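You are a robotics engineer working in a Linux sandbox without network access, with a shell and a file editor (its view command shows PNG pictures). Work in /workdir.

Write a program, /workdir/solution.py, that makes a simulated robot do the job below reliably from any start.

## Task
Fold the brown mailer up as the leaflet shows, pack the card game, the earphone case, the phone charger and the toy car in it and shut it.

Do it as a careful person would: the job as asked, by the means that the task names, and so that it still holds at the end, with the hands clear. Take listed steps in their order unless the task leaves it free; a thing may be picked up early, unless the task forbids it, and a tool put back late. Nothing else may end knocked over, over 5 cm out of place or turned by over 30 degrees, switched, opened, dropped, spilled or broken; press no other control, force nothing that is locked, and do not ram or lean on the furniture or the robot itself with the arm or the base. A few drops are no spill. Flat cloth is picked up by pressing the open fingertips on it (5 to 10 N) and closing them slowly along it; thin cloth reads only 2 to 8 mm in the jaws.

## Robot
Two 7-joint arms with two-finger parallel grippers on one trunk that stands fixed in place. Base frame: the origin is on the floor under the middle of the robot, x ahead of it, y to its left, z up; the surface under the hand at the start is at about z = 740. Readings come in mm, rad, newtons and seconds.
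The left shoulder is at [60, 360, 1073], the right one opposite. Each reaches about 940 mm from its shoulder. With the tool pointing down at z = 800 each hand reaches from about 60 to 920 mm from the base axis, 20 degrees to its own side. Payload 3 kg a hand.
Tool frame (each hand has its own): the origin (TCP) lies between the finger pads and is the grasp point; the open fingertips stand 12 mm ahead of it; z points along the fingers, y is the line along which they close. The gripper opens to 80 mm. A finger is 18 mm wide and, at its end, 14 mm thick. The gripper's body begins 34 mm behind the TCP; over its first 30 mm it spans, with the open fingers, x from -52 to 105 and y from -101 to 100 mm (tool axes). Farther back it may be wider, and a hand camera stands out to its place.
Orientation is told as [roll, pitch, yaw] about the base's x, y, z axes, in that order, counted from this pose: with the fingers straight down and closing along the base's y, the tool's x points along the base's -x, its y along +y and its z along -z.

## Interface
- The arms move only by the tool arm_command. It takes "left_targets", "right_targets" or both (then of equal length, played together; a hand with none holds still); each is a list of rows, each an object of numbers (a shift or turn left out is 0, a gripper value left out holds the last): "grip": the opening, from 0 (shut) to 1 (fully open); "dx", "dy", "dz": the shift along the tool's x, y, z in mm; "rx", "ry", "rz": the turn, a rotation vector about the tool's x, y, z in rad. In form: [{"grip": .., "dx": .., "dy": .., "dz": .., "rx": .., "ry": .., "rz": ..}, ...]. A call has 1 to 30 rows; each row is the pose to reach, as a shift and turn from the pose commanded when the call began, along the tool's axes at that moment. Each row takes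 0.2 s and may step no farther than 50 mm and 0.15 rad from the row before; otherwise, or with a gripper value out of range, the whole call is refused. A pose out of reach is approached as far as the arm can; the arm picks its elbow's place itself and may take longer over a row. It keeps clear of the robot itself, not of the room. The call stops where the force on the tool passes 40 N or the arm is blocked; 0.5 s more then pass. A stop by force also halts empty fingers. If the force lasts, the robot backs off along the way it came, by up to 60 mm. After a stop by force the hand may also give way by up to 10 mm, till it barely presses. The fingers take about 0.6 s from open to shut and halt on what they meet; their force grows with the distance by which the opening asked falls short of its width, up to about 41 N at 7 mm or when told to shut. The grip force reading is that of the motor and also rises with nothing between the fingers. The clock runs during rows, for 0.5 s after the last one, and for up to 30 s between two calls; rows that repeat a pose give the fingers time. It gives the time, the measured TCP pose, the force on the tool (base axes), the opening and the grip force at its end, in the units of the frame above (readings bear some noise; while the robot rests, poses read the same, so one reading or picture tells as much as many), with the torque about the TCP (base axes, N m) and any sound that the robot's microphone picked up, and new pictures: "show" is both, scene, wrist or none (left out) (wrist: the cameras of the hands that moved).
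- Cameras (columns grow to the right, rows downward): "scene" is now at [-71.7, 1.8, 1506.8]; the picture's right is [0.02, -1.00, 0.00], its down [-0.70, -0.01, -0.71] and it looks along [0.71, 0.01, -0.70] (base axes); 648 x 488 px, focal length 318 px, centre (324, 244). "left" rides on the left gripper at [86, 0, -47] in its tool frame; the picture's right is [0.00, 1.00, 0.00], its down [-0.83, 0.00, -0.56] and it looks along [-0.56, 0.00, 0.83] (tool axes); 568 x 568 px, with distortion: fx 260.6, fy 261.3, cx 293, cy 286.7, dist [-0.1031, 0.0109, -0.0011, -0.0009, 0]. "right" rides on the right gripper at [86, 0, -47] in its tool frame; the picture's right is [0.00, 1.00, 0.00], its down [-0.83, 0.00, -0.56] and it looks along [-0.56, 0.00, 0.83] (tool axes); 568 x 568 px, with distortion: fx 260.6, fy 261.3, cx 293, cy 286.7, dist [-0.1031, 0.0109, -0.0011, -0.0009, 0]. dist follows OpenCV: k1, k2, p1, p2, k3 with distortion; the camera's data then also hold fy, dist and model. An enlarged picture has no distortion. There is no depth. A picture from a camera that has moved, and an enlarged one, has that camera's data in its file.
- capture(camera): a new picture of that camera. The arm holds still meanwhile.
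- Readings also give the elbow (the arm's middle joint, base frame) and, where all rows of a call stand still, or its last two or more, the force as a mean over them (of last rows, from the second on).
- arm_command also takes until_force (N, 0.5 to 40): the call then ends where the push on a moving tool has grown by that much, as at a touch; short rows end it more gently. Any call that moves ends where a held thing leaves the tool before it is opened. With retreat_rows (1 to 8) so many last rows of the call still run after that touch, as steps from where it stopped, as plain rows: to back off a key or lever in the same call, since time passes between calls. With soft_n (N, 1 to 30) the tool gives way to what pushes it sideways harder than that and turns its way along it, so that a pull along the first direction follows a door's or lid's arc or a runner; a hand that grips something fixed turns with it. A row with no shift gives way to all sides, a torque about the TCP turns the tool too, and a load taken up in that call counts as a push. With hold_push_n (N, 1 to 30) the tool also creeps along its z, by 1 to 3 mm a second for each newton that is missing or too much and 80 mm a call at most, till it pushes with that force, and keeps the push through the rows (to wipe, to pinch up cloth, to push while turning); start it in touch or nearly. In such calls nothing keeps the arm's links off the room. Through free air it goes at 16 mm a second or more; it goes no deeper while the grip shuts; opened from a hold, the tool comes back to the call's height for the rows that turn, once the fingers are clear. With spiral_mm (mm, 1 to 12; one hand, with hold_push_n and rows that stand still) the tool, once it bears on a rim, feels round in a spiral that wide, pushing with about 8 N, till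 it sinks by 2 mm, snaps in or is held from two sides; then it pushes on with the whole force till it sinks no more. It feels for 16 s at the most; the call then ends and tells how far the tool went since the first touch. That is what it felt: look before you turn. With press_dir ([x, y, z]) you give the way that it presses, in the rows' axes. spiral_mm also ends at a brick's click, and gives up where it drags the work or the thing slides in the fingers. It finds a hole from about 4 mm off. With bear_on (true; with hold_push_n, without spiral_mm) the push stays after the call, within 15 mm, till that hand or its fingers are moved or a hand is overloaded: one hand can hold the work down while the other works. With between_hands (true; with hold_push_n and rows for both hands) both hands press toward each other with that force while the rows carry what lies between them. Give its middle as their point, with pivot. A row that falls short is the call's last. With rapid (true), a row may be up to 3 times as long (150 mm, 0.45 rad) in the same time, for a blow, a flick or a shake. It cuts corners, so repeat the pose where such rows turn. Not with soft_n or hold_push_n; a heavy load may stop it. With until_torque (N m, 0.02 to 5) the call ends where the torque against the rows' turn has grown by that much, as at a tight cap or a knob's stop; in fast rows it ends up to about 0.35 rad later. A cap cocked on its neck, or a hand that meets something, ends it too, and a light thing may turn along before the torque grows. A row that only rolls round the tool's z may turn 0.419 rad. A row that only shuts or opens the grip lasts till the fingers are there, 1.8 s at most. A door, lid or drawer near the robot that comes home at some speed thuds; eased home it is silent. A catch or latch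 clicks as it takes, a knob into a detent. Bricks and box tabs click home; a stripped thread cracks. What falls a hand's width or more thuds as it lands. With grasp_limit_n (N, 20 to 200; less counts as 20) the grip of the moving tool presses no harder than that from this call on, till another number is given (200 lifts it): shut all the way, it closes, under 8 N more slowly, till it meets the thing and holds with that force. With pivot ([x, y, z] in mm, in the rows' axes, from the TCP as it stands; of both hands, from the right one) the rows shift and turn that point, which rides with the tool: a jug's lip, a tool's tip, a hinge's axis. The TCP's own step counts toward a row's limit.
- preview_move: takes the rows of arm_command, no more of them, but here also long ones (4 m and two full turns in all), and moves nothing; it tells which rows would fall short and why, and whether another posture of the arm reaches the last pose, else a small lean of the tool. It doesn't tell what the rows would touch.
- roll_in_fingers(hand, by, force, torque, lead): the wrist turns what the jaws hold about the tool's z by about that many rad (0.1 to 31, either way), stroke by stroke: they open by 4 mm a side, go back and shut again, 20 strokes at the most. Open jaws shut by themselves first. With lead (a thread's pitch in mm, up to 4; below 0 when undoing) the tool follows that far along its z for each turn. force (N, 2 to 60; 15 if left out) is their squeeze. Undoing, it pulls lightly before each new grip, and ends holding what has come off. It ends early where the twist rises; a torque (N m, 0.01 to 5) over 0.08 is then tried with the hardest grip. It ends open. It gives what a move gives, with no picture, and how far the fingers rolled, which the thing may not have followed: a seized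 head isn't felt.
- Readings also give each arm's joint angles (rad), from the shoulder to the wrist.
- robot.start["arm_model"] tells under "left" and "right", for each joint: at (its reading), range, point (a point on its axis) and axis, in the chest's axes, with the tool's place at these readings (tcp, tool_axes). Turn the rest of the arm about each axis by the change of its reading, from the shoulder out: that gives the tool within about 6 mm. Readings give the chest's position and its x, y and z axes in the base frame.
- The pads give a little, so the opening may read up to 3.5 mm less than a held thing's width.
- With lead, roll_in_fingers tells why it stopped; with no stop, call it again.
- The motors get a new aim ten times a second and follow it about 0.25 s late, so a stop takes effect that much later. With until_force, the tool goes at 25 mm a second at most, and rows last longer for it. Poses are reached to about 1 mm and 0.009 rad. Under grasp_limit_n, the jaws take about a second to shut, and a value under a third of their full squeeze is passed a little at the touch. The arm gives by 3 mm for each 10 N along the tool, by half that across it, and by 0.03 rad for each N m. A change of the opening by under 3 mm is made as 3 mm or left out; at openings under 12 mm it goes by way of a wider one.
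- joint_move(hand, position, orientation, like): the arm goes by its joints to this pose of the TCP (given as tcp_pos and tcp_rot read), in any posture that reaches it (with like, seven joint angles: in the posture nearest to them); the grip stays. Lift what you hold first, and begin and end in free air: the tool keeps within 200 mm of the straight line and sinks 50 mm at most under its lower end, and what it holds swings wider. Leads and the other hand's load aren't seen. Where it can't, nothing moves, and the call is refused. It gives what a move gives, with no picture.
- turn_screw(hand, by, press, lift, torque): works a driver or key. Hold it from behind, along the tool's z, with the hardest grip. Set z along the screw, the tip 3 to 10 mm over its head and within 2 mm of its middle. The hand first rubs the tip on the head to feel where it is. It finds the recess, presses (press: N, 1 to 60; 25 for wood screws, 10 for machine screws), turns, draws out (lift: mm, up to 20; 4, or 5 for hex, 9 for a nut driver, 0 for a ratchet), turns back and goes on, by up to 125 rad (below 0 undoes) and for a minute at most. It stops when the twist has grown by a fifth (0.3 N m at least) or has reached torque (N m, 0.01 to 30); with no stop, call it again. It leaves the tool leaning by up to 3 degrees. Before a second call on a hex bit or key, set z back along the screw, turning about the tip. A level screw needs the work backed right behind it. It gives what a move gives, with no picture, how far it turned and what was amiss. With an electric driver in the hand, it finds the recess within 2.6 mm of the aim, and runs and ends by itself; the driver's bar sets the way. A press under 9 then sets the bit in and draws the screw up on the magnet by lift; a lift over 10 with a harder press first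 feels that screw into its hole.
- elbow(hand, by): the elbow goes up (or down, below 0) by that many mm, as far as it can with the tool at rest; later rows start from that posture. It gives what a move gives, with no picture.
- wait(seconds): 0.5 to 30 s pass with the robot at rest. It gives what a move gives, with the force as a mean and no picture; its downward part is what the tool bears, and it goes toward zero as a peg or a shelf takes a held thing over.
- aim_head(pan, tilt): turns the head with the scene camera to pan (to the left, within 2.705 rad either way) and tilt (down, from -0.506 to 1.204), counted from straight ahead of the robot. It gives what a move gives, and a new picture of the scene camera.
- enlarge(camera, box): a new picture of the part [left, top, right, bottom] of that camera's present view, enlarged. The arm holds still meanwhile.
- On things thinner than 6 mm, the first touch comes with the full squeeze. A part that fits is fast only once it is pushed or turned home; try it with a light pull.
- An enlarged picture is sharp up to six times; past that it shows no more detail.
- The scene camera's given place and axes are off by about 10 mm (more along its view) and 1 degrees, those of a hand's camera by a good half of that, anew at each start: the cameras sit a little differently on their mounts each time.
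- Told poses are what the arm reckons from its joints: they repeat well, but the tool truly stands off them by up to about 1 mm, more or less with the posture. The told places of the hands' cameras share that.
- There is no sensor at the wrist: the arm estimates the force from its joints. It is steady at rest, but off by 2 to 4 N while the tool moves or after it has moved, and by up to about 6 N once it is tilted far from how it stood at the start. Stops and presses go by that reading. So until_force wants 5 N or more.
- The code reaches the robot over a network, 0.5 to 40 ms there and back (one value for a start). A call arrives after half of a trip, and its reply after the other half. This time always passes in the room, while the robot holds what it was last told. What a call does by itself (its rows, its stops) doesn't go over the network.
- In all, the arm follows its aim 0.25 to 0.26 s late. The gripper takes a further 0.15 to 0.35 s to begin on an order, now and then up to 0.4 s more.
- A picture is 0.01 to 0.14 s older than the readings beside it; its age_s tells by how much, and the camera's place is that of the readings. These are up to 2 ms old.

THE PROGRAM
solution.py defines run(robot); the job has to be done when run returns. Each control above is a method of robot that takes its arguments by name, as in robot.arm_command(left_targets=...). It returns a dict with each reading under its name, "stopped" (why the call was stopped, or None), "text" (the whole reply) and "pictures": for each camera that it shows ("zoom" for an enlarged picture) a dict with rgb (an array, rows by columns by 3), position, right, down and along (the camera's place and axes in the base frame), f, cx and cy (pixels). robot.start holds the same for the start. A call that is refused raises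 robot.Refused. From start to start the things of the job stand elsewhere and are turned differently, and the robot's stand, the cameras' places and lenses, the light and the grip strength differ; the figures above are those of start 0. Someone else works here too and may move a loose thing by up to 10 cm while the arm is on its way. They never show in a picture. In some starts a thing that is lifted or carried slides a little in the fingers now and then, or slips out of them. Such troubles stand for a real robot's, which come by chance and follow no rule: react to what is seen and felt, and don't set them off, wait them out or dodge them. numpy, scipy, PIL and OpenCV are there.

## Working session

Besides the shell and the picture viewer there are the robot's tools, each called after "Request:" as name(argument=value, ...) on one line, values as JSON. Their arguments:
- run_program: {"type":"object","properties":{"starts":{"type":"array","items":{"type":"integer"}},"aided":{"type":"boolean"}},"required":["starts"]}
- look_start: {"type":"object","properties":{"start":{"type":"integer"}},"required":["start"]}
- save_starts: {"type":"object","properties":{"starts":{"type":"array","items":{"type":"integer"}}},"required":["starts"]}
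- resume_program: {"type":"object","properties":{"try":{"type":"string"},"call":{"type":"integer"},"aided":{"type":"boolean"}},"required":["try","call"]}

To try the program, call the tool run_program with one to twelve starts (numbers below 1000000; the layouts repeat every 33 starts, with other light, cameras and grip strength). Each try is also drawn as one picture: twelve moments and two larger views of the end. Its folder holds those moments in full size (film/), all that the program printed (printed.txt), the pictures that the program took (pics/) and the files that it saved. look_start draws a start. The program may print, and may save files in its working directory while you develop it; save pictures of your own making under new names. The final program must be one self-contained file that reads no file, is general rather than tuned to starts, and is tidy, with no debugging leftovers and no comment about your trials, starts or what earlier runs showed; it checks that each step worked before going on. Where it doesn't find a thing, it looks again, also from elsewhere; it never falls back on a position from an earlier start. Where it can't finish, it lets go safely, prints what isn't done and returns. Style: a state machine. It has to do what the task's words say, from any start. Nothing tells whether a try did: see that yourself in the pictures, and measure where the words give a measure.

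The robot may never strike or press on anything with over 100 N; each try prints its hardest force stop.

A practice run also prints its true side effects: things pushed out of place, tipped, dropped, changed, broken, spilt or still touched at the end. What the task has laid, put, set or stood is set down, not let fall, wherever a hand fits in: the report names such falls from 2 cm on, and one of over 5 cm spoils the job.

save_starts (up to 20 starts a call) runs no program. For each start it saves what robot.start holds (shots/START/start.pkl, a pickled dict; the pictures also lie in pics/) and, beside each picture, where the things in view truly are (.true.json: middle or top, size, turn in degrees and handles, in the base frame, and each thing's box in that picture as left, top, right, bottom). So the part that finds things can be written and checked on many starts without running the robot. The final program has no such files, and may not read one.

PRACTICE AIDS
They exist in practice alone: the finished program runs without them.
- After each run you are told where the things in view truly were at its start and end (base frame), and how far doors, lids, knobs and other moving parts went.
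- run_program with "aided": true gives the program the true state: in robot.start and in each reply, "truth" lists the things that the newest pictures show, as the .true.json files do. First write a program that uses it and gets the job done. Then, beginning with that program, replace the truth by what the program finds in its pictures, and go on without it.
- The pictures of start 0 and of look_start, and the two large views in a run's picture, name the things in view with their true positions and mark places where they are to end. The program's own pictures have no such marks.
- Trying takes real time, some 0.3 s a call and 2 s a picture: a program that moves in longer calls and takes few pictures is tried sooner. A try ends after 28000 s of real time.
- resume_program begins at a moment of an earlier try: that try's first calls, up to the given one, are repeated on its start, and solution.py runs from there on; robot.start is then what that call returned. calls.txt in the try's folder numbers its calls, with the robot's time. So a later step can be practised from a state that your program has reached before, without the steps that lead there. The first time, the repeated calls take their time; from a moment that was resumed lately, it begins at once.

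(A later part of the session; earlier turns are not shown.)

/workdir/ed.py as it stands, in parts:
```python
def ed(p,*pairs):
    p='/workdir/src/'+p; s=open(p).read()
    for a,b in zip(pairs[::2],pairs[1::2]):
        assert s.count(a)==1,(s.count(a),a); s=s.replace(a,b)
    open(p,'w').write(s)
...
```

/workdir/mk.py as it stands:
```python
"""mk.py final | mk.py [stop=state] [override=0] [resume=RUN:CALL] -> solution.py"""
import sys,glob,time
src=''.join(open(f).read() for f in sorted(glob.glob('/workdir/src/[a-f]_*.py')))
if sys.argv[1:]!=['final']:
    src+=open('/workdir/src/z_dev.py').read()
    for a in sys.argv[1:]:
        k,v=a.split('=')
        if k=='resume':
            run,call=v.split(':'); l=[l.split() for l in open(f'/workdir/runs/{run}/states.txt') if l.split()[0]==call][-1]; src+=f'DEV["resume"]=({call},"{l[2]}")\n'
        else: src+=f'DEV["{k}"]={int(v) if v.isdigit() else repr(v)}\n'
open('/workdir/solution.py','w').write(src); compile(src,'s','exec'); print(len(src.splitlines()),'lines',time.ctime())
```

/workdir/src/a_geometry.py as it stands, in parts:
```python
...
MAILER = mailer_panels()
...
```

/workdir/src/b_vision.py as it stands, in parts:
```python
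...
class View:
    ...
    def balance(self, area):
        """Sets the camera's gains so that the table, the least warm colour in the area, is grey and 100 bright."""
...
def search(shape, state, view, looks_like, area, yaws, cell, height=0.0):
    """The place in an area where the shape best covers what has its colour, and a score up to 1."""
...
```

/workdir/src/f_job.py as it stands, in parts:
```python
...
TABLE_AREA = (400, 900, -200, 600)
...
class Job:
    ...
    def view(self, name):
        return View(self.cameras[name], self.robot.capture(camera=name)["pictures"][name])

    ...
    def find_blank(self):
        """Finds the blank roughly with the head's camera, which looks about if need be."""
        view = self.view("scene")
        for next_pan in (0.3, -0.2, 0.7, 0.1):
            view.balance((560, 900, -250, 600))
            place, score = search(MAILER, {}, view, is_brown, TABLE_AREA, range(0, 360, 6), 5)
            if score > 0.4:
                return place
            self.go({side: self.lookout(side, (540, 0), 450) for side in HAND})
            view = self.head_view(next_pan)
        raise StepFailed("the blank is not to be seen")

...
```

```bash
cd /workdir && python - <<'EOF'
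from ed import *
ed('src/f_job.py','''        view = self.view("scene")
        for next_pan in (0.3, -0.2, 0.7, 0.1):
            view.balance((560, 900, -250, 600))
            place, score = search(MAILER, {}, view, is_brown, TABLE_AREA, range(0, 360, 6), 5)
            if score > 0.4:
''','''        view = self.view("scene")
        for enough, next_pan in ((0.62, 0.3), (0.5, -0.2), (0.5, 0.7), (0.45, 0.1), (0.4, 0.3)):
            view.balance((560, 900, -250, 600))
            place, score = search(MAILER, {}, view, is_brown, TABLE_AREA, range(0, 360, 6), 5)
            if score > enough:
''')
EOF
cat ed.py; grep -n "enough" src/f_job.py; python mk.py; (timeout 400 python mock.py 7 > mock/7.out 2>&1; tail -30 mock/7.out | cut -c1-180)
```

```text
def ed(p,*pairs):
    p='/workdir/src/'+p; s=open(p).read()
    for a,b in zip(pairs[::2],pairs[1::2]):
        assert s.count(a)==1,(s.count(a),a); s=s.replace(a,b)
    open(p,'w').write(s)
def between(p,a,b,new):
    p='/workdir/src/'+p; s=open(p).read(); assert s.count(a)==1,(s.count(a),a); i=s.index(a); j=s.index(b,i+1) if b else len(s); open(p,'w').write(s[:i]+new+s[j:])
1576 lines Sun Jan  3 11:26:45 2027
    look #156 t267 ok 1.00 cpu0.1 front=85 back=85 lid=-18 Lfrea=90 Lbaea=89 Lwa=90 Lto=90 Linwa=90 Rfrea=90 Rbaea=89 Rwa=90 Rto=90 Rinwa=90 Rwi=4 x=588 y=329 yaw=-90 | ERR 0.2 0.1
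    spot #156 card game [-35.2   2.   92. ] ([-35.0, 2.0, 751.3], 181, 0) ERR [-0.  -0.2] 1
PACK 1 #157 t269
    spot #160 earphone case [736.7   0.5 162. ] ([735.0, 1.0, 755.0], 162, 0) ERR [-1.8 -0. ] 0
    look #170 t287 ok 1.00 cpu0.1 front=85 back=85 lid=-18 Lfrea=89 Lbaea=89 Lwa=90 Lto=90 Linwa=90 Rfrea=90 Rbaea=89 Rwa=90 Rto=90 Rinwa=90 Rwi=4 x=588 y=329 yaw=-90 | ERR 0.2 0.1
    spot #170 earphone case [33.8  1.3 90. ] ([34.0, 0.0, 752.8], 270, 0) ERR [-1.3 -0.2] 0
PACK 2 #171 t289
    spot #174 toy car [849.4  52.9 174. ] ([852.0, 53.0, 754.5], 172, 0) ERR [2.6 0.5] 2
    look #184 t307 ok 0.96 cpu0.1 front=85 back=85 lid=-18 Lfrea=89 Lbaea=89 Lwa=90 Lto=90 Linwa=90 Rfrea=90 Rbaea=89 Rwa=90 Rto=90 Rinwa=90 Rwi=4 x=588 y=329 yaw=-90 | ERR 0.3 0.1
    spot #184 toy car [-34.3   4.8  90. ] ([-34.0, 6.0, 769.3], 269, 0) ERR [ 1.2 -0.3] 1
PACK 3 #185 t309
    spot #188 phone charger [828.3 -27.8 156. ] ([827.0, -27.0, 755.0], 156, 0) ERR [-1.5  0.2] 0
    look #198 t327 ok 1.00 cpu0.1 front=85 back=85 lid=-18 Lfrea=89 Lbaea=89 Lwa=90 Lto=90 Linwa=90 Rfrea=90 Rbaea=89 Rwa=90 Rto=90 Rinwa=90 Rwi=4 x=588 y=329 yaw=-90 | ERR 0.3 0.2
    spot #198 phone charger [33.   3.8 90. ] ([33.0, 2.0, 772.8], 270, 0) ERR [-1.8 -0. ] 0
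    look #204 t333 ok 1.00 cpu0.1 front=85 back=85 lid=-18 Lfrea=89 Lbaea=89 Lwa=90 Lto=90 Linwa=90 Rfrea=90 Rbaea=89 Rwa=90 Rto=90 Rinwa=90 Rwi=4 x=588 y=329 yaw=-90 | ERR -0.0 0.
SHUT 4 #204 t333
    station [587.8 100.  -90. ] tray [790.  28.  76.]
      TXT 208 ['stopped in row 4: the force passed its limit']
    look #215 t347 ok 0.98 cpu0.1 front=85 back=85 lid=-17 Lfrea=89 Lbaea=89 Lwa=90 Lto=90 Linwa=90 Rfrea=90 Rbaea=89 Rwa=90 Rto=90 Rinwa=90 Rwi=4 x=588 y=303 yaw=-90 | ERR -0.0 -0
      TXT 219 ['stopped in row 10: the force passed its limit']
    look #226 t362 ok 0.93 cpu0.1 front=85 back=85 lid=-18 Lfrea=89 Lbaea=89 Lwa=90 Lto=90 Linwa=90 Rfrea=90 Rbaea=89 Rwa=90 Rto=90 Rinwa=90 Rwi=4 x=588 y=172 yaw=-90 | ERR -0.0 -0
    look #237 t376 ok 0.87 cpu0.1 front=85 back=85 lid=-17 Lfrea=89 Lbaea=89 Lwa=90 Lto=90 Linwa=90 Rfrea=90 Rbaea=89 Rwa=90 Rto=90 Rinwa=90 Rwi=4 x=588 y=103 yaw=-89 | ERR 0.0 -0.
      touch left.box>tuck:1
    fold_wings #249 t402 g3/3 front=85 back=86 lid=3 Lfrea=89 Lbaea=89 Lwa=90 Lto=90 Linwa=90 Lwi=180 Rfrea=90 Rbaea=89 Rwa=90 Rto=90 Rinwa=90 Rwi=180 x=583 y=103 yaw=-88
    fold_tuck #254 t414 g50/38 front=85 back=85 lid=7 tuck=110 Lfrea=90 Lbaea=89 Lwa=90 Lto=90 Linwa=90 Lwi=104 Rfrea=90 Rbaea=89 Rwa=90 Rto=90 Rinwa=90 Rwi=102 x=583 y=103 yaw=-89
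      TXT 257 ['stopped in row 19: the force passed its limit']
      TXT 258 ['stopped in row 8: the force passed its limit']
    look #265 t440 ok 0.98 cpu0.2 front=85 back=87 lid=95 tuck=85 Lfrea=90 Lbaea=89 Lwa=90 Lto=90 Linwa=90 Lwi=104 Rfrea=90 Rbaea=89 Rwa=90 Rto=90 Rinwa=90 Rwi=101 x=586 y=102 yaw=

IK ['l t315 [825, -26, 762] -0.9', 'l t316 [825, -26, 777] -0.9']Traceback (most recent call last):
  File "<stdin>", line 2, in <module>
  File "/workdir/ed.py", line 2, in ed
    p='/workdir/src/'+p; s=open(p).read()
                           ~~~~^^^
FileNotFoundError: [Errno 2] No such file or directory: '/workdir/src/src/f_job.py'
```

```bash
cd /workdir && python - <<'EOF'
from ed import *
ed('f_job.py','''        view = self.view("scene")
        for next_pan in (0.3, -0.2, 0.7, 0.1):
            view.balance((560, 900, -250, 600))
            place, score = search(MAILER, {}, view, is_brown, TABLE_AREA, range(0, 360, 6), 5)
            if score > 0.4:
''','''        view = self.view("scene")
        for enough, next_pan in ((0.62, 0.3), (0.5, -0.2), (0.5, 0.7), (0.45, 0.1), (0.4, 0.3)):
            view.balance((560, 900, -250, 600))
            place, score = search(MAILER, {}, view, is_brown, TABLE_AREA, range(0, 360, 6), 5)
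            if score > enough:
''')
EOF
grep -n "enough" src/f_job.py; python mk.py
```

```text
152:        for enough, next_pan in ((0.62, 0.3), (0.5, -0.2), (0.5, 0.7), (0.45, 0.1), (0.4, 0.3)):
155:            if score > enough:
1576 lines Sun Jan  3 11:29:47 2027
```

Request:
run_program(starts=[1,2,6,9,16,0,4,5,8,10], aided=true)

```text
start 1: the program ran to its end; ended at 451 s after 240 calls; force stops 1, the hardest at 40 N; side effects: none; picture: runs/040_start1/film.png
truly, at the start (base frame, mm): brown mailer middle [601.0, 210.0, 741.0], turned -100.0 degrees; card game middle [588.0, -143.0, 753.0], turned 113.0 degrees; brown mailer inside top [605.0, 210.0, 743.0], turned -100.0 degrees; earphone case middle [627.0, -212.0, 755.0], turned -156.0 degrees; phone charger middle [714.0, -170.0, 755.0], turned -162.0 degrees; toy car middle [678.0, -95.0, 754.0], turned -146.0 degrees; lost property tray middle [653.0, -154.0, 748.0], turned 118.0 degrees; brown mailer front wall middle [517.0, 225.0, 741.0], turned to 0.0 degrees (shut 90.0, open 0.0); brown mailer right front ear middle [498.0, 112.0, 741.0], turned to -0.0 degrees (shut 90.0, open 0.0); brown mailer right outer wall middle [579.0, 90.0, 741.0], turned to -0.0 degrees (shut 90.0, open 0.0); brown mailer right wall top middle [573.0, 58.0, 741.0], turned to 0.0 degrees (shut 90.0, open 0.0); brown mailer left front ear middle [538.0, 338.0, 741.0], turned to -0.0 degrees (shut 90.0, open 0.0); brown mailer back wall middle [685.0, 195.0, 741.0], turned to -0.0 degrees (shut 90.0, open 0.0); brown mailer right inner wall middle [568.0, 26.0, 741.0], turned to 0.0 degrees (shut 90.0, open 0.0); brown mailer left outer wall middle [622.0, 331.0, 741.0], turned to -0.0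 degrees (shut 90.0, open 0.0); brown mailer right back ear middle [663.0, 82.0, 741.0], turned to 0.0 degrees (shut 90.0, open 0.0)
truly, at the end (base frame, mm): brown mailer middle [569.0, 177.0, 742.0], turned -90.0 degrees; brown mailer right lid wing middle [568.0, 76.0, 809.0], turned to -26.7 degrees (shut 90.0, open 0.0); brown mailer left wall top middle [569.0, 267.0, 800.0], turned to 86.9 degrees (shut 90.0, open 0.0); brown mailer right wall top middle [569.0, 87.0, 799.0], turned to 95.0 degrees (shut 90.0, open 0.0); brown mailer left lid wing middle [568.0, 254.0, 779.0], turned to 103.2 degrees (shut 90.0, open 0.0); brown mailer left outer wall middle [569.0, 271.0, 771.0], turned to 89.5 degrees (shut 90.0, open 0.0); brown mailer left inner wall middle [569.0, 263.0, 771.0], turned to 92.4 degrees (shut 90.0, open 0.0); brown mailer right outer wall middle [569.0, 83.0, 771.0], turned to 89.5 degrees (shut 90.0, open 0.0); brown mailer right front ear middle [537.0, 87.0, 770.0], turned to 89.5 degrees (shut 90.0, open 0.0); brown mailer lid middle [569.0, 177.0, 800.0], turned to 88.8 degrees (shut 90.0, open 0.0); brown mailer tuck flap middle [515.0, 177.0, 774.0], turned to 90.8 degrees (shut 90.0, open 0.0); brown mailer back wall middle [625.0, 177.0, 771.0], turned to 91.2 degrees (shut 90.0, open 0.0); brown mailer front wall middle [512.0, 177.0, 770.0], turned to 89.2 degrees (shut 90.0, open 0.0); lost property tray middle [653.0, -153.0, 748.0], turned 118.0 degrees
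truly, parts that move: brown mailer front wall turns from 90 (shut) to 0 (open) degrees: 0 at the start, 0 to 141.3 on the way, 89.2 at the end; brown mailer right front ear turns from 90 (shut) to 0 (open) degrees: -0 at the start, -13.5 to 172 on the way, 89.5 at the end; brown mailer right outer wall turns from 90 (shut) to 0 (open) degrees: -0 at the start, -0 to 89.9 on the way, 89.5 at the end; brown mailer right wall top turns from 90 (shut) to 0 (open) degrees: 0 at the start, 0 to 96.9 on the way, 95 at the end; brown mailer left front ear turns from 90 (shut) to 0 (open) degrees: -0 at the start, -13.5 to 172 on the way, 89.5 at the end; brown mailer back wall turns from 90 (shut) to 0 (open) degrees: -0 at the start, -0 to 158.2 on the way, 91.2 at the end; brown mailer right inner wall turns from 90 (shut) to 0 (open) degrees: 0 at the start, 0 to 108.2 on the way, 84.2 at the end; brown mailer left outer wall turns from 90 (shut) to 0 (open) degrees: -0 at the start, -0.7 to 90.1 on the way, 89.5 at the end
The mailer is folded, packed and shut.

start 2: the program ran to its end; ended at 429 s after 227 calls; force stops 0; side effects: none; picture: runs/040_start2/film.png
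truly, at the start (base frame, mm): brown mailer middle [654.0, 127.0, 741.0], turned -40.0 degrees; card game middle [646.0, -159.0, 753.0], turned 40.0 degrees; brown mailer inside top [657.0, 130.0, 743.0], turned -40.0 degrees; earphone case middle [591.0, -218.0, 755.0], turned 131.0 degrees; phone charger middle [657.0, -288.0, 755.0], turned 125.0 degrees; toy car middle [718.0, -231.0, 754.0], turned 141.0 degrees; brown mailer left outer wall middle [560.0, 206.0, 741.0], turned to -0.0 degrees (shut 90.0, open 0.0); brown mailer left wall top middle [536.0, 227.0, 741.0], turned to 0.0 degrees (shut 90.0, open 0.0); brown mailer left back ear middle [620.0, 265.0, 741.0], turned to 0.0 degrees (shut 90.0, open 0.0); brown mailer left inner wall middle [511.0, 247.0, 741.0], turned to 0.0 degrees (shut 90.0, open 0.0); brown mailer left front ear middle [512.0, 137.0, 741.0], turned to -0.0 degrees (shut 90.0, open 0.0); brown mailer back wall middle [709.0, 192.0, 741.0], turned to -0.0 degrees (shut 90.0, open 0.0); brown mailer front wall middle [599.0, 62.0, 741.0], turned to 0.0 degrees (shut 90.0, open 0.0); brown mailer left lid wing middle [685.0, 324.0, 741.0], turned to 0.0 degrees (shut 90.0, open 0.0); brown mailer lid middle [763.0, 256.0, 741.0], turned to -0.0 degrees (shut 90.0, open 0.0); brown mailer right outer wall middle [748.0, 48.0, 741.0], turned to -0.0 degrees (shut 90.0, open 0.0)
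truly, at the end (base frame, mm): brown mailer middle [567.0, 98.0, 741.0], turned -90.0 degrees; brown mailer right wall top middle [568.0, 8.0, 800.0], turned to 83.0 degrees (shut 90.0, open 0.0); brown mailer left wall top middle [567.0, 189.0, 800.0], turned to 83.1 degrees (shut 90.0, open 0.0); brown mailer right lid wing middle [568.0, 20.0, 776.0], turned to 100.7 degrees (shut 90.0, open 0.0); brown mailer right outer wall middle [568.0, 5.0, 771.0], turned to 89.6 degrees (shut 90.0, open 0.0); brown mailer right inner wall middle [568.0, 12.0, 772.0], turned to 96.3 degrees (shut 90.0, open 0.0); brown mailer left lid wing middle [567.0, 175.0, 776.0], turned to 103.2 degrees (shut 90.0, open 0.0); brown mailer left outer wall middle [566.0, 192.0, 771.0], turned to 89.6 degrees (shut 90.0, open 0.0); brown mailer left inner wall middle [567.0, 185.0, 772.0], turned to 96.1 degrees (shut 90.0, open 0.0); brown mailer right front ear middle [536.0, 8.0, 769.0], turned to 89.5 degrees (shut 90.0, open 0.0); brown mailer lid middle [568.0, 98.0, 797.0], turned to 91.4 degrees (shut 90.0, open 0.0); brown mailer back wall middle [623.0, 99.0, 771.0], turned to 91.0 degrees (shut 90.0, open 0.0); brown mailer front wall middle [510.0, 98.0, 770.0], turned to 89.3 degrees (shut 90.0, open 0.0); brown mailer tuck flap middle [513.0, 98.0, 769.0], turned to 88.2 degrees (shut 90.0, open 0.0); lost property tray middle [655.0, -224.0, 748.0], turned 45.0 degrees
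truly, parts that move: brown mailer left outer wall turns from 90 (shut) to 0 (open) degrees: -0 at the start, -1.9 to 90.4 on the way, 89.6 at the end; brown mailer left wall top turns from 90 (shut) to 0 (open) degrees: 0 at the start, 0 to 84.2 on the way, 83.1 at the end; brown mailer left back ear turns from 90 (shut) to 0 (open) degrees: 0 at the start, -61.5 to 172 on the way, 89.5 at the end; brown mailer left inner wall turns from 90 (shut) to 0 (open) degrees: 0 at the start, 0 to 110.4 on the way, 96.1 at the end; brown mailer left front ear turns from 90 (shut) to 0 (open) degrees: -0 at the start, -14 to 172 on the way, 89.5 at the end; brown mailer back wall turns from 90 (shut) to 0 (open) degrees: -0 at the start, -0 to 157.1 on the way, 91 at the end; brown mailer front wall turns from 90 (shut) to 0 (open) degrees: 0 at the start, 0 to 141.5 on the way, 89.3 at the end; brown mailer left lid wing turns from 90 (shut) to 0 (open) degrees: 0 at the start, 0 to 172 on the way, 103.2 at the end
The mailer is folded, packed and shut.

start 6: the program ran to its end; ended at 516 s after 294 calls; force stops 15, the hardest at 65 N; side effects: none; picture: runs/040_start6/film.png
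truly, at the start (base frame, mm): brown mailer middle [687.0, 45.0, 741.0], turned 35.0 degrees; card game middle [777.0, -242.0, 753.0], turned -46.0 degrees; brown mailer inside top [685.0, 48.0, 743.0], turned 35.0 degrees; earphone case middle [715.0, -190.0, 755.0], turned 45.0 degrees; phone charger middle [649.0, -260.0, 755.0], turned 39.0 degrees; toy car middle [709.0, -318.0, 754.0], turned 55.0 degrees; brown mailer lid middle [590.0, 184.0, 741.0], turned to -0.0 degrees (shut 90.0, open 0.0); brown mailer back wall middle [638.0, 115.0, 741.0], turned to -0.0 degrees (shut 90.0, open 0.0); brown mailer left lid wing middle [505.0, 126.0, 741.0], turned to 0.0 degrees (shut 90.0, open 0.0); brown mailer left back ear middle [545.0, 48.0, 741.0], turned to 0.0 degrees (shut 90.0, open 0.0); brown mailer right lid wing middle [674.0, 244.0, 741.0], turned to 0.0 degrees (shut 90.0, open 0.0); brown mailer tuck flap middle [544.0, 250.0, 741.0], turned to -0.0 degrees (shut 90.0, open 0.0); brown mailer right back ear middle [733.0, 180.0, 741.0], turned to 0.0 degrees (shut 90.0, open 0.0); brown mailer left outer wall middle [586.0, -25.0, 741.0], turned to -0.0 degrees (shut 90.0, open 0.0); brown mailer right outer wall middle [787.0, 115.0, 741.0], turned to -0.0 degrees (shut 90.0, open 0.0); brown mailer left wall top middle [560.0, -44.0, 741.0], turned to 0.0 degrees (shut 90.0, open 0.0)
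truly, at the end (base frame, mm): brown mailer middle [499.0, 339.0, 741.0], turned -165.0 degrees; card game middle [530.0, 348.0, 751.0], turned -161.0 degrees; brown mailer inside top [500.0, 335.0, 743.0], turned -165.0 degrees; earphone case middle [466.0, 330.0, 753.0], turned -71.0 degrees; phone charger middle [468.0, 313.0, 773.0], turned -74.0 degrees; toy car middle [529.0, 341.0, 769.0], turned -70.0 degrees; brown mailer tuck flap middle [521.0, 257.0, 911.0], turned to -84.2 degrees (shut 90.0, open 0.0); brown mailer lid middle [514.0, 283.0, 854.0], turned to -3.4 degrees (shut 90.0, open 0.0); brown mailer left lid wing middle [594.0, 326.0, 856.0], turned to 72.4 degrees (shut 90.0, open 0.0); brown mailer right lid wing middle [433.0, 283.0, 856.0], turned to 100.6 degrees (shut 90.0, open 0.0); brown mailer back wall middle [513.0, 285.0, 771.0], turned to 91.1 degrees (shut 90.0, open 0.0); brown mailer left wall top middle [586.0, 363.0, 799.0], turned to 93.4 degrees (shut 90.0, open 0.0); brown mailer right wall top middle [412.0, 315.0, 800.0], turned to 80.6 degrees (shut 90.0, open 0.0); brown mailer left back ear middle [614.0, 288.0, 770.0], turned to -71.6 degrees (shut 90.0, open 0.0); brown mailer left inner wall middle [582.0, 362.0, 771.0], turned to 85.9 degrees (shut 90.0, open 0.0); brown mailer left outer wall middle [589.0, 363.0, 771.0], turned to 89.5 degrees (shut 90.0, open 0.0)
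truly, parts that move: brown mailer lid turns from 90 (shut) to 0 (open) degrees: -0 at the start, -24.4 to 33.8 on the way, -3.4 at the end; brown mailer back wall turns from 90 (shut) to 0 (open) degrees: -0 at the start, -0 to 159.1 on the way, 91.1 at the end; brown mailer left lid wing turns from 90 (shut) to 0 (open) degrees: 0 at the start, 0 to 123.6 on the way, 72.4 at the end; brown mailer left back ear turns from 90 (shut) to 0 (open) degrees: 0 at the start, -96.6 to 0.1 on the way, -71.6 at the end; brown mailer right lid wing turns from 90 (shut) to 0 (open) degrees: 0 at the start, -0.3 to 172 on the way, 100.6 at the end; brown mailer tuck flap turns from 90 (shut) to 0 (open) degrees: -0 at the start, -140 to -0 on the way, -84.2 at the end; brown mailer right back ear turns from 90 (shut) to 0 (open) degrees: 0 at the start, -68.1 to 172 on the way, 89.5 at the end; brown mailer left outer wall turns from 90 (shut) to 0 (open) degrees: -0 at the start, -0.9 to 90 on the way, 89.5 at the end
Trouble with shutting the lid: the mailer is not to be seen
Trouble with shutting the lid: a hand keeps being stopped in row 8 (right hand): the force on the tool passed its limit at 45 N (the readings are from after the stop); the commanded pose is now the measured one
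Trouble with shutting the lid: a hand keeps being stopped in row 8 (right hand): the force on the tool passed its limit at 45 N (the readings are from after the stop); the commanded pose is now the measured one
Trouble with shutting the lid: a hand keeps being stopped in row 9 (right hand): the force on the tool passed its limit at 46 N (the readings are from after the stop); the commanded pose is now the measured one
Trouble with shutting the lid: a hand keeps being stopped in row 9 (right hand): the force on the tool passed its limit at 47 N (the readings are from after the stop); the commanded pose is now the measured one
Not done: shutting the lid

start 9: the program ran to its end; ended at 451 s after 248 calls; force stops 0; side effects: none; picture: runs/040_start9/film.png
truly, at the start (base frame, mm): brown mailer middle [640.0, 240.0, 741.0], turned -19.0 degrees; card game middle [703.0, -47.0, 753.0], turned 76.0 degrees; brown mailer inside top [641.0, 243.0, 743.0], turned -19.0 degrees; earphone case middle [691.0, -126.0, 755.0], turned 167.0 degrees; phone charger middle [786.0, -146.0, 755.0], turned 161.0 degrees; toy car middle [803.0, -64.0, 754.0], turned 177.0 degrees; brown mailer left outer wall middle [524.0, 279.0, 741.0], turned to -0.0 degrees (shut 90.0, open 0.0); brown mailer left back ear middle [559.0, 356.0, 741.0], turned to 0.0 degrees (shut 90.0, open 0.0); brown mailer left wall top middle [493.0, 290.0, 741.0], turned to -0.0 degrees (shut 90.0, open 0.0); brown mailer left inner wall middle [463.0, 300.0, 741.0], turned to -0.0 degrees (shut 90.0, open 0.0); brown mailer left front ear middle [504.0, 197.0, 741.0], turned to -0.0 degrees (shut 90.0, open 0.0); brown mailer left lid wing middle [597.0, 434.0, 741.0],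 turned to 0.0 degrees (shut 90.0, open 0.0); brown mailer back wall middle [668.0, 321.0, 741.0], turned to -0.0 degrees (shut 90.0, open 0.0); lost property tray middle [747.0, -95.0, 748.0], turned 81.0 degrees; brown mailer front wall middle [612.0, 159.0, 741.0], turned to 0.0 degrees (shut 90.0, open 0.0); brown mailer lid middle [695.0, 400.0, 741.0], turned to -0.0 degrees (shut 90.0, open 0.0)
truly, at the end (base frame, mm): brown mailer middle [571.0, 110.0, 741.0], turned -90.0 degrees; brown mailer left wall top middle [571.0, 201.0, 800.0], turned to 82.6 degrees (shut 90.0, open 0.0); brown mailer right wall top middle [571.0, 20.0, 800.0], turned to 84.4 degrees (shut 90.0, open 0.0); brown mailer left lid wing middle [572.0, 188.0, 776.0], turned to 103.2 degrees (shut 90.0, open 0.0); brown mailer right lid wing middle [571.0, 32.0, 776.0], turned to 100.5 degrees (shut 90.0, open 0.0); brown mailer left outer wall middle [571.0, 204.0, 771.0], turned to 89.6 degrees (shut 90.0, open 0.0); brown mailer right outer wall middle [571.0, 17.0, 771.0], turned to 89.5 degrees (shut 90.0, open 0.0); brown mailer left inner wall middle [571.0, 197.0, 772.0], turned to 96.6 degrees (shut 90.0, open 0.0); brown mailer right inner wall middle [571.0, 24.0, 772.0], turned to 94.9 degrees (shut 90.0, open 0.0); brown mailer lid middle [572.0, 110.0, 797.0], turned to 91.5 degrees (shut 90.0, open 0.0); brown mailer back wall middle [627.0, 110.0, 771.0], turned to 90.9 degrees (shut 90.0, open 0.0); brown mailer front wall middle [514.0, 111.0, 770.0], turned to 89.4 degrees (shut 90.0, open 0.0); brown mailer tuck flap middle [517.0, 110.0, 769.0], turned to 88.0 degrees (shut 90.0, open 0.0); lost property tray middle [747.0, -95.0, 748.0], turned 81.0 degrees
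truly, parts that move: brown mailer left outer wall turns from 90 (shut) to 0 (open) degrees: -0 at the start, -1.7 to 90.4 on the way, 89.6 at the end; brown mailer left back ear turns from 90 (shut) to 0 (open) degrees: 0 at the start, -53.7 to 172 on the way, 89.5 at the end; brown mailer left wall top turns from 90 (shut) to 0 (open) degrees: -0 at the start, -0 to 85 on the way, 82.6 at the end; brown mailer left inner wall turns from 90 (shut) to 0 (open) degrees: -0 at the start, -0 to 109.6 on the way, 96.6 at the end; brown mailer left front ear turns from 90 (shut) to 0 (open) degrees: -0 at the start, -17.5 to 171.8 on the way, 89.5 at the end; brown mailer left lid wing turns from 90 (shut) to 0 (open) degrees: 0 at the start, -1.2 to 172 on the way, 103.2 at the end; brown mailer back wall turns from 90 (shut) to 0 (open) degrees: -0 at the start, -0 to 154.8 on the way, 90.9 at the end; brown mailer front wall turns from 90 (shut) to 0 (open) degrees: 0 at the start, 0 to 142.6 on the way, 89.4 at the end
Trouble with folding the front wall: the front wall does not stay up
The mailer is folded, packed and shut.

start 16: the program ran to its end; ended at 479 s after 258 calls; force stops 1, the hardest at 42 N; side effects: none; picture: runs/040_start16/film.png
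truly, at the start (base frame, mm): brown mailer middle [562.0, 345.0, 741.0], turned -93.0 degrees; card game middle [669.0, 58.0, 753.0], turned 14.0 degrees; brown mailer inside top [566.0, 345.0, 743.0], turned -93.0 degrees; earphone case middle [594.0, 30.0, 755.0], turned 105.0 degrees; phone charger middle [621.0, -62.0, 755.0], turned 99.0 degrees; toy car middle [701.0, -39.0, 754.0], turned 115.0 degrees; brown mailer front wall middle [477.0, 350.0, 741.0], turned to 0.0 degrees (shut 90.0, open 0.0); brown mailer left front ear middle [485.0, 464.0, 741.0], turned to -0.0 degrees (shut 90.0, open 0.0); brown mailer left outer wall middle [569.0, 467.0, 741.0], turned to -0.0 degrees (shut 90.0, open 0.0); lost property tray middle [648.0, -4.0, 748.0], turned 19.0 degrees; brown mailer left wall top middle [571.0, 499.0, 741.0], turned to 0.0 degrees (shut 90.0, open 0.0); brown mailer right front ear middle [471.0, 235.0, 741.0], turned to -0.0 degrees (shut 90.0, open 0.0); brown mailer left inner wall middle [573.0, 531.0, 741.0], turned to 0.0 degrees (shut 90.0, open 0.0); brown mailer back wall middle [648.0, 340.0, 741.0], turned to -0.0 degrees (shut 90.0, open 0.0); brown mailer right outer wall middle [555.0, 223.0, 741.0], turned to -0.0 degrees (shut 90.0, open 0.0); brown mailer right inner wall middle [551.0, 159.0, 741.0], turned to 0.0 degrees (shut 90.0, open 0.0)
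truly, at the end (base frame, mm): brown mailer middle [552.0, 228.0, 742.0], turned -95.0 degrees; brown mailer right lid wing middle [542.0, 128.0, 809.0], turned to -27.0 degrees (shut 90.0, open 0.0); brown mailer left wall top middle [560.0, 318.0, 800.0], turned to 84.2 degrees (shut 90.0, open 0.0); brown mailer right wall top middle [543.0, 138.0, 799.0], turned to 95.0 degrees (shut 90.0, open 0.0); brown mailer left lid wing middle [558.0, 305.0, 779.0], turned to 103.2 degrees (shut 90.0, open 0.0); brown mailer left outer wall middle [561.0, 321.0, 771.0], turned to 89.5 degrees (shut 90.0, open 0.0); brown mailer left inner wall middle [560.0, 314.0, 772.0], turned to 95.0 degrees (shut 90.0, open 0.0); brown mailer right outer wall middle [543.0, 135.0, 771.0], turned to 89.5 degrees (shut 90.0, open 0.0); brown mailer right front ear middle [512.0, 141.0, 770.0], turned to 89.5 degrees (shut 90.0, open 0.0); brown mailer lid middle [552.0, 228.0, 800.0], turned to 88.8 degrees (shut 90.0, open 0.0); brown mailer tuck flap middle [498.0, 233.0, 774.0], turned to 90.8 degrees (shut 90.0, open 0.0); brown mailer front wall middle [495.0, 233.0, 770.0], turned to 89.1 degrees (shut 90.0, open 0.0); brown mailer back wall middle [607.0, 223.0, 771.0], turned to 91.2 degrees (shut 90.0, open 0.0); lost property tray middle [648.0, -4.0, 748.0], turned 19.0 degrees
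truly, parts that move: brown mailer front wall turns from 90 (shut) to 0 (open) degrees: 0 at the start, 0 to 141.9 on the way, 89.1 at the end; brown mailer left front ear turns from 90 (shut) to 0 (open) degrees: -0 at the start, -14.8 to 172 on the way, 89.5 at the end; brown mailer left outer wall turns from 90 (shut) to 0 (open) degrees: -0 at the start, -1.9 to 90.4 on the way, 89.5 at the end; brown mailer left wall top turns from 90 (shut) to 0 (open) degrees: 0 at the start, 0 to 86 on the way, 84.2 at the end; brown mailer right front ear turns from 90 (shut) to 0 (open) degrees: -0 at the start, -14.8 to 170.9 on the way, 89.5 at the end; brown mailer left inner wall turns from 90 (shut) to 0 (open) degrees: 0 at the start, 0 to 108.4 on the way, 95 at the end; brown mailer back wall turns from 90 (shut) to 0 (open) degrees: -0 at the start, -0 to 153.8 on the way, 91.2 at the end; brown mailer right outer wall turns from 90 (shut) to 0 (open) degrees: -0 at the start, -0 to 90.4 on the way, 89.5 at the end
Trouble with packing the four things: the toy car is not between the fingers
The mailer is folded, packed and shut.

start 0: the program ran to its end; ended at 435 s after 220 calls; force stops 1, the hardest at 45 N; side effects: parcel on the floor; lost charger on the floor; lost car on the floor; lost buds on the floor; lost cards on the floor; picture: runs/040_start0/film.png
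truly, at the start (base frame, mm): brown mailer middle [711.0, 263.0, 741.0], turned 32.0 degrees; card game middle [751.0, -189.0, 753.0], turned -34.0 degrees; brown mailer inside top [709.0, 267.0, 743.0], turned 32.0 degrees; earphone case middle [680.0, -152.0, 755.0], turned 57.0 degrees; phone charger middle [630.0, -234.0, 755.0], turned 51.0 degrees; toy car middle [701.0, -278.0, 754.0], turned 67.0 degrees; lost property tray middle [691.0, -215.0, 748.0], turned -29.0 degrees; brown mailer left back ear middle [569.0, 273.0, 741.0], turned to 0.0 degrees (shut 90.0, open 0.0); brown mailer left outer wall middle [608.0, 197.0, 741.0], turned to -0.0 degrees (shut 90.0, open 0.0); brown mailer left wall top middle [581.0, 180.0, 741.0], turned to 0.0 degrees (shut 90.0, open 0.0); brown mailer left lid wing middle [533.0, 352.0, 741.0], turned to 0.0 degrees (shut 90.0, open 0.0); brown mailer back wall middle [665.0, 336.0, 741.0], turned to -0.0 degrees (shut 90.0, open 0.0); brown mailer left inner wall middle [554.0, 163.0, 741.0], turned to 0.0 degrees (shut 90.0, open 0.0); brown mailer lid middle [620.0, 406.0, 741.0], turned to -0.0 degrees (shut 90.0, open 0.0); brown mailer left front ear middle [660.0, 131.0, 741.0], turned to -0.0 degrees (shut 90.0, open 0.0); brown mailer front wall middle [757.0, 191.0, 741.0], turned to 0.0 degrees (shut 90.0, open 0.0)
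truly, at the end (base frame, mm): brown mailer middle [443.0, 214.0, 101.0], turned -157.0 degrees; card game middle [246.0, 129.0, 14.0], turned 88.0 degrees; earphone case middle [417.0, 192.0, 26.0], turned -53.0 degrees; toy car middle [306.0, 191.0, 18.0], turned -96.0 degrees; lost property tray middle [691.0, -215.0, 748.0], turned -29.0 degrees
truly, parts that move: brown mailer left back ear turns from 90 (shut) to 0 (open) degrees: 0 at the start, -48.3 to 172 on the way, 89.5 at the end; brown mailer left outer wall turns from 90 (shut) to 0 (open) degrees: -0 at the start, -1.9 to 90.2 on the way, 89.5 at the end; brown mailer left wall top turns from 90 (shut) to 0 (open) degrees: 0 at the start, 0 to 85.7 on the way, 84.4 at the end; brown mailer left lid wing turns from 90 (shut) to 0 (open) degrees: 0 at the start, -0.3 to 120.8 on the way, 66.8 at the end; brown mailer back wall turns from 90 (shut) to 0 (open) degrees: -0 at the start, -0 to 153.3 on the way, 91.3 at the end; brown mailer left inner wall turns from 90 (shut) to 0 (open) degrees: 0 at the start, 0 to 109.8 on the way, 94.9 at the end; brown mailer lid turns from 90 (shut) to 0 (open) degrees: -0 at the start, -19.3 to 36.4 on the way, 14.9 at the end; brown mailer left front ear turns from 90 (shut) to 0 (open) degrees: -0 at the start, -16.3 to 172 on the way, 89.5 at the end
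halted

start 4: the program ran to its end; ended at 417 s after 218 calls; force stops 1, the hardest at 40 N; side effects: none; picture: runs/040_start4/film.png
truly, at the start (base frame, mm): brown mailer middle [656.0, 186.0, 741.0], turned 12.0 degrees; card game middle [642.0, -177.0, 753.0], turned 131.0 degrees; brown mailer inside top [655.0, 190.0, 743.0], turned 12.0 degrees; earphone case middle [701.0, -231.0, 755.0], turned -138.0 degrees; phone charger middle [770.0, -164.0, 755.0], turned -144.0 degrees; toy car middle [713.0, -103.0, 754.0], turned -128.0 degrees; brown mailer left back ear middle [527.0, 245.0, 741.0], turned to 0.0 degrees (shut 90.0, open 0.0); brown mailer left inner wall middle [473.0, 148.0, 741.0], turned to 0.0 degrees (shut 90.0, open 0.0); brown mailer left wall top middle [504.0, 154.0, 741.0], turned to 0.0 degrees (shut 90.0, open 0.0); brown mailer left outer wall middle [536.0, 161.0, 741.0], turned to -0.0 degrees (shut 90.0, open 0.0); brown mailer left lid wing middle [520.0, 332.0, 741.0], turned to 0.0 degrees (shut 90.0, open 0.0); brown mailer back wall middle [639.0, 270.0, 741.0], turned to -0.0 degrees (shut 90.0, open 0.0); brown mailer left front ear middle [561.0, 80.0, 741.0], turned to -0.0 degrees (shut 90.0, open 0.0); brown mailer lid middle [622.0, 352.0, 741.0], turned to -0.0 degrees (shut 90.0, open 0.0); lost property tray middle [707.0, -167.0, 748.0], turned 136.0 degrees; brown mailer front wall middle [673.0, 102.0, 741.0], turned to 0.0 degrees (shut 90.0, open 0.0)
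truly, at the end (base frame, mm): brown mailer middle [571.0, 167.0, 742.0], turned -90.0 degrees; brown mailer right lid wing middle [571.0, 66.0, 809.0], turned to -26.6 degrees (shut 90.0, open 0.0); brown mailer right wall top middle [572.0, 77.0, 799.0], turned to 95.1 degrees (shut 90.0, open 0.0); brown mailer left wall top middle [571.0, 258.0, 800.0], turned to 81.8 degrees (shut 90.0, open 0.0); brown mailer left lid wing middle [570.0, 245.0, 779.0], turned to 103.1 degrees (shut 90.0, open 0.0); brown mailer right outer wall middle [572.0, 74.0, 771.0], turned to 89.5 degrees (shut 90.0, open 0.0); brown mailer left outer wall middle [571.0, 261.0, 771.0], turned to 89.6 degrees (shut 90.0, open 0.0); brown mailer left inner wall middle [571.0, 254.0, 772.0], turned to 97.4 degrees (shut 90.0, open 0.0); brown mailer right front ear middle [540.0, 77.0, 770.0], turned to 89.5 degrees (shut 90.0, open 0.0); brown mailer lid middle [572.0, 167.0, 800.0], turned to 88.8 degrees (shut 90.0, open 0.0); brown mailer tuck flap middle [517.0, 167.0, 774.0], turned to 90.8 degrees (shut 90.0, open 0.0); brown mailer back wall middle [627.0, 168.0, 771.0], turned to 91.2 degrees (shut 90.0, open 0.0); brown mailer front wall middle [514.0, 167.0, 770.0], turned to 89.2 degrees (shut 90.0, open 0.0); lost property tray middle [707.0, -167.0, 748.0], turned 136.0 degrees; toy boat middle [750.0, 650.0, 757.0], turned -20.0 degrees
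truly, parts that move: brown mailer left back ear turns from 90 (shut) to 0 (open) degrees: 0 at the start, -34.8 to 170.7 on the way, 89.5 at the end; brown mailer left inner wall turns from 90 (shut) to 0 (open) degrees: 0 at the start, 0 to 109.9 on the way, 97.4 at the end; brown mailer left wall top turns from 90 (shut) to 0 (open) degrees: 0 at the start, 0 to 83.5 on the way, 81.8 at the end; brown mailer left outer wall turns from 90 (shut) to 0 (open) degrees: -0 at the start, -1.8 to 90.3 on the way, 89.6 at the end; brown mailer left lid wing turns from 90 (shut) to 0 (open) degrees: 0 at the start, 0 to 172 on the way, 103.1 at the end; brown mailer back wall turns from 90 (shut) to 0 (open) degrees: -0 at the start, -0 to 149.8 on the way, 91.2 at the end; brown mailer left front ear turns from 90 (shut) to 0 (open) degrees: -0 at the start, -14.5 to 172 on the way, 89.5 at the end; brown mailer lid turns from 90 (shut) to 0 (open) degrees: -0 at the start, -12.3 to 88.8 on the way, 88.8 at the end
The mailer is folded, packed and shut.

start 5: the program ran to its end; ended at 918 s after 661 calls; force stops 2, the hardest at 46 N; side effects: none; picture: runs/040_start5/film.png
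truly, at the start (base frame, mm): brown mailer middle [606.0, 231.0, 741.0], turned -96.0 degrees; card game middle [690.0, -148.0, 753.0], turned -98.0 degrees; brown mailer inside top [610.0, 231.0, 743.0], turned -96.0 degrees; earphone case middle [691.0, -68.0, 755.0], turned -7.0 degrees; phone charger middle [595.0, -61.0, 755.0], turned -13.0 degrees; toy car middle [588.0, -144.0, 754.0], turned 3.0 degrees; lost property tray middle [639.0, -106.0, 748.0], turned -93.0 degrees; brown mailer front wall middle [521.0, 240.0, 741.0], turned to 0.0 degrees (shut 90.0, open 0.0); brown mailer left front ear middle [533.0, 354.0, 741.0], turned to -0.0 degrees (shut 90.0, open 0.0); brown mailer left outer wall middle [618.0, 353.0, 741.0], turned to -0.0 degrees (shut 90.0, open 0.0); brown mailer left wall top middle [621.0, 385.0, 741.0], turned to 0.0 degrees (shut 90.0, open 0.0); brown mailer left inner wall middle [624.0, 417.0, 741.0], turned to 0.0 degrees (shut 90.0, open 0.0); brown mailer right front ear middle [511.0, 125.0, 741.0], turned to -0.0 degrees (shut 90.0, open 0.0); brown mailer left back ear middle [701.0, 337.0, 741.0], turned to 0.0 degrees (shut 90.0, open 0.0); brown mailer back wall middle [691.0, 223.0, 741.0], turned to -0.0 degrees (shut 90.0, open 0.0); brown mailer right outer wall middle [594.0, 109.0, 741.0], turned to -0.0 degrees (shut 90.0, open 0.0)
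truly, at the end (base frame, mm): brown mailer inside top [486.0, 329.0, 743.0], turned 173.0 degrees; lost property tray middle [639.0, -106.0, 748.0], turned -93.0 degrees; brown mailer left lid wing middle [572.0, 289.0, 854.0], turned to 66.5 degrees (shut 90.0, open 0.0); mailer leaflet middle [1005.0, 139.0, 873.0], turned -107.0 degrees; brown mailer tuck flap middle [481.0, 288.0, 934.0], turned to 1.1 degrees (shut 90.0, open 0.0); brown mailer lid middle [480.0, 282.0, 854.0], turned to 2.7 degrees (shut 90.0, open 0.0)
truly, parts that move: brown mailer front wall turns from 90 (shut) to 0 (open) degrees: 0 at the start, 0 to 140.4 on the way, 90.2 at the end; brown mailer left front ear turns from 90 (shut) to 0 (open) degrees: -0 at the start, -11.7 to 172 on the way, 89.5 at the end; brown mailer left outer wall turns from 90 (shut) to 0 (open) degrees: -0 at the start, -1.8 to 90.4 on the way, 89.5 at the end; brown mailer left wall top turns from 90 (shut) to 0 (open) degrees: 0 at the start, 0 to 87.7 on the way, 87.6 at the end; brown mailer left inner wall turns from 90 (shut) to 0 (open) degrees: 0 at the start, 0 to 110 on the way, 91.7 at the end; brown mailer right front ear turns from 90 (shut) to 0 (open) degrees: -0 at the start, -11.7 to 171.1 on the way, 89.5 at the end; brown mailer left back ear turns from 90 (shut) to 0 (open) degrees: 0 at the start, -51.3 to 170.3 on the way, 89.5 at the end; brown mailer back wall turns from 90 (shut) to 0 (open) degrees: -0 at the start, -0 to 154.2 on the way, 91.2 at the end
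Trouble with packing the four things: the phone charger does not stay in sight
Trouble with packing the four things: the phone charger does not stay in sight
Trouble with packing the four things: the phone charger does not stay in sight
Trouble with packing the four things: the phone charger does not stay in sight
Trouble with shutting the lid: the mailer is not to be seen
Trouble with shutting the lid: the mailer is not to be seen
Trouble with shutting the lid: a hand did not reach its pose
Trouble with shutting the lid: a hand did not reach its pose
Trouble with shutting the lid: a hand did not reach its pose
Not done: shutting the lid

start 8: the program ran to its end; ended at 459 s after 240 calls; force stops 1, the hardest at 40 N; side effects: none; picture: runs/040_start8/film.png
truly, at the start (base frame, mm): brown mailer middle [651.0, 183.0, 741.0], turned 38.0 degrees; card game middle [668.0, -205.0, 753.0], turned -136.0 degrees; brown mailer inside top [648.0, 186.0, 743.0], turned 38.0 degrees; earphone case middle [719.0, -143.0, 755.0], turned -45.0 degrees; phone charger middle [649.0, -77.0, 755.0], turned -51.0 degrees; toy car middle [591.0, -137.0, 754.0], turned -35.0 degrees; lost property tray middle [655.0, -140.0, 748.0], turned -131.0 degrees; brown mailer back wall middle [598.0, 251.0, 741.0], turned to -0.0 degrees (shut 90.0, open 0.0); brown mailer lid middle [547.0, 318.0, 741.0], turned to -0.0 degrees (shut 90.0, open 0.0); brown mailer left back ear middle [508.0, 180.0, 741.0], turned to 0.0 degrees (shut 90.0, open 0.0); brown mailer left lid wing middle [465.0, 255.0, 741.0], turned to 0.0 degrees (shut 90.0, open 0.0); brown mailer right back ear middle [690.0, 320.0, 741.0], turned to 0.0 degrees (shut 90.0, open 0.0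); brown mailer right lid wing middle [629.0, 381.0, 741.0], turned to 0.0 degrees (shut 90.0, open 0.0); brown mailer tuck flap middle [498.0, 381.0, 741.0], turned to -0.0 degrees (shut 90.0, open 0.0); brown mailer left outer wall middle [553.0, 108.0, 741.0], turned to -0.0 degrees (shut 90.0, open 0.0); brown mailer left wall top middle [528.0, 89.0, 741.0], turned to 0.0 degrees (shut 90.0, open 0.0)
truly, at the end (base frame, mm): brown mailer middle [578.0, 170.0, 741.0], turned -95.0 degrees; brown mailer left wall top middle [585.0, 260.0, 800.0], turned to 88.3 degrees (shut 90.0, open 0.0); brown mailer right wall top middle [570.0, 80.0, 800.0], turned to 81.4 degrees (shut 90.0, open 0.0); brown mailer left lid wing middle [584.0, 247.0, 776.0], turned to 103.2 degrees (shut 90.0, open 0.0); brown mailer left outer wall middle [585.0, 264.0, 771.0], turned to 89.5 degrees (shut 90.0, open 0.0); brown mailer right lid wing middle [571.0, 93.0, 776.0], turned to 101.0 degrees (shut 90.0, open 0.0); brown mailer left inner wall middle [585.0, 256.0, 771.0], turned to 91.0 degrees (shut 90.0, open 0.0); brown mailer right outer wall middle [570.0, 77.0, 771.0], turned to 89.6 degrees (shut 90.0, open 0.0); brown mailer right inner wall middle [570.0, 84.0, 772.0], turned to 97.8 degrees (shut 90.0, open 0.0); brown mailer right front ear middle [538.0, 83.0, 769.0], turned to 89.5 degrees (shut 90.0, open 0.0); brown mailer lid middle [578.0, 170.0, 797.0], turned to 91.4 degrees (shut 90.0, open 0.0); brown mailer front wall middle [521.0, 175.0, 770.0], turned to 89.3 degrees (shut 90.0, open 0.0); brown mailer tuck flap middle [524.0, 175.0, 769.0], turned to 88.2 degrees (shut 90.0, open 0.0); brown mailer back wall middle [633.0, 166.0, 771.0], turned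 to 91.1 degrees (shut 90.0, open 0.0); lost property tray middle [655.0, -140.0, 748.0], turned -131.0 degrees
truly, parts that move: brown mailer back wall turns from 90 (shut) to 0 (open) degrees: -0 at the start, -0 to 154.4 on the way, 91.1 at the end; brown mailer lid turns from 90 (shut) to 0 (open) degrees: -0 at the start, -22.8 to 91.4 on the way, 91.4 at the end; brown mailer left back ear turns from 90 (shut) to 0 (open) degrees: 0 at the start, -51.9 to 172 on the way, 89.5 at the end; brown mailer left lid wing turns from 90 (shut) to 0 (open) degrees: 0 at the start, -0.5 to 172 on the way, 103.2 at the end; brown mailer right back ear turns from 90 (shut) to 0 (open) degrees: 0 at the start, -51.9 to 172 on the way, 89.5 at the end; brown mailer right lid wing turns from 90 (shut) to 0 (open) degrees: 0 at the start, -0.5 to 172 on the way, 101 at the end; brown mailer tuck flap turns from 90 (shut) to 0 (open) degrees: -0 at the start, -1.2 to 109.6 on the way, 88.2 at the end; brown mailer left outer wall turns from 90 (shut) to 0 (open) degrees: -0 at the start, -1.6 to 90 on the way, 89.5 at the end
Trouble with shutting the lid: a hand did not reach its pose
The right hand could not draw back: a hand did not reach its pose
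The mailer is folded, packed and shut.

start 10: the program ran to its end; ended at 442 s after 251 calls; force stops 0; side effects: none; picture: runs/040_start10/film.png
truly, at the start (base frame, mm): brown mailer middle [678.0, 263.0, 741.0], turned 11.0 degrees; card game middle [612.0, -33.0, 753.0], turned 150.0 degrees; brown mailer inside top [677.0, 267.0, 743.0], turned 11.0 degrees; earphone case middle [686.0, -65.0, 755.0], turned -119.0 degrees; phone charger middle [729.0, 20.0, 755.0], turned -125.0 degrees; toy car middle [655.0, 59.0, 754.0], turned -109.0 degrees; brown mailer left back ear middle [549.0, 323.0, 741.0], turned to 0.0 degrees (shut 90.0, open 0.0); brown mailer left outer wall middle [557.0, 239.0, 741.0], turned to -0.0 degrees (shut 90.0, open 0.0); brown mailer left wall top middle [526.0, 233.0, 741.0], turned to -0.0 degrees (shut 90.0, open 0.0); lost property tray middle [671.0, -3.0, 748.0], turned 155.0 degrees; brown mailer left inner wall middle [495.0, 227.0, 741.0], turned to -0.0 degrees (shut 90.0, open 0.0); brown mailer left lid wing middle [544.0, 410.0, 741.0], turned to 0.0 degrees (shut 90.0, open 0.0); brown mailer left front ear middle [581.0, 158.0, 741.0], turned to -0.0 degrees (shut 90.0, open 0.0); brown mailer back wall middle [661.0, 347.0, 741.0], turned to -0.0 degrees (shut 90.0, open 0.0); brown mailer lid middle [645.0, 429.0, 741.0], turned to -0.0 degrees (shut 90.0, open 0.0); brown mailer front wall middle [694.0, 179.0, 741.0], turned to 0.0 degrees (shut 90.0, open 0.0)
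truly, at the end (base frame, mm): brown mailer middle [583.0, 309.0, 741.0], turned -90.0 degrees; card game middle [586.0, 343.0, 751.0], turned -90.0 degrees; brown mailer inside top [587.0, 309.0, 743.0], turned -90.0 degrees; earphone case middle [584.0, 278.0, 753.0], turned 3.0 degrees; phone charger middle [573.0, 277.0, 773.0], turned -180.0 degrees; toy car middle [585.0, 344.0, 769.0], turned 1.0 degrees; brown mailer front wall middle [527.0, 309.0, 770.0], turned to 90.4 degrees (shut 90.0, open 0.0); brown mailer right wall top middle [584.0, 219.0, 800.0], turned to 82.3 degrees (shut 90.0, open 0.0); brown mailer lid middle [655.0, 310.0, 852.0], turned to -15.2 degrees (shut 90.0, open 0.0); brown mailer left wall top middle [583.0, 400.0, 800.0], turned to 84.9 degrees (shut 90.0, open 0.0); brown mailer right front ear middle [552.0, 219.0, 769.0], turned to 89.5 degrees (shut 90.0, open 0.0); brown mailer right inner wall middle [584.0, 223.0, 772.0], turned to 96.9 degrees (shut 90.0, open 0.0); brown mailer right outer wall middle [584.0, 216.0, 771.0], turned to 89.6 degrees (shut 90.0, open 0.0); brown mailer left front ear middle [551.0, 399.0, 769.0], turned to 89.5 degrees (shut 90.0, open 0.0); brown mailer left inner wall middle [583.0, 396.0, 772.0], turned to 94.4 degrees (shut 90.0, open 0.0); brown mailer back wall middle [640.0, 310.0, 771.0], turned to 89.4 degrees (shut 90.0, open 0.0)
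truly, parts that move: brown mailer left back ear turns from 90 (shut) to 0 (open) degrees: 0 at the start, -62.6 to 171.8 on the way, 89.5 at the end; brown mailer left outer wall turns from 90 (shut) to 0 (open) degrees: -0 at the start, -0.7 to 90.4 on the way, 89.5 at the end; brown mailer left wall top turns from 90 (shut) to 0 (open) degrees: -0 at the start, -0 to 87.7 on the way, 84.9 at the end; brown mailer left inner wall turns from 90 (shut) to 0 (open) degrees: -0 at the start, -0 to 111.2 on the way, 94.4 at the end; brown mailer left lid wing turns from 90 (shut) to 0 (open) degrees: 0 at the start, 0 to 1.6 on the way, 0.9 at the end; brown mailer left front ear turns from 90 (shut) to 0 (open) degrees: -0 at the start, -13.5 to 172 on the way, 89.5 at the end; brown mailer back wall turns from 90 (shut) to 0 (open) degrees: -0 at the start, -0 to 157.5 on the way, 89.4 at the end; brown mailer lid turns from 90 (shut) to 0 (open) degrees: -0 at the start, -22.2 to 33.3 on the way, -15.2 at the end
Trouble with folding the front wall: the front wall does not stay up
Trouble with shutting the lid: the jaws did not close on the front wall
Trouble with shutting the lid: a hand did not reach its pose
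Trouble with shutting the lid: the jaws did not close on the front wall
Trouble with shutting the lid: a hand did not reach its pose
Trouble with shutting the lid: a hand did not reach its pose
Not done: shutting the lid
```

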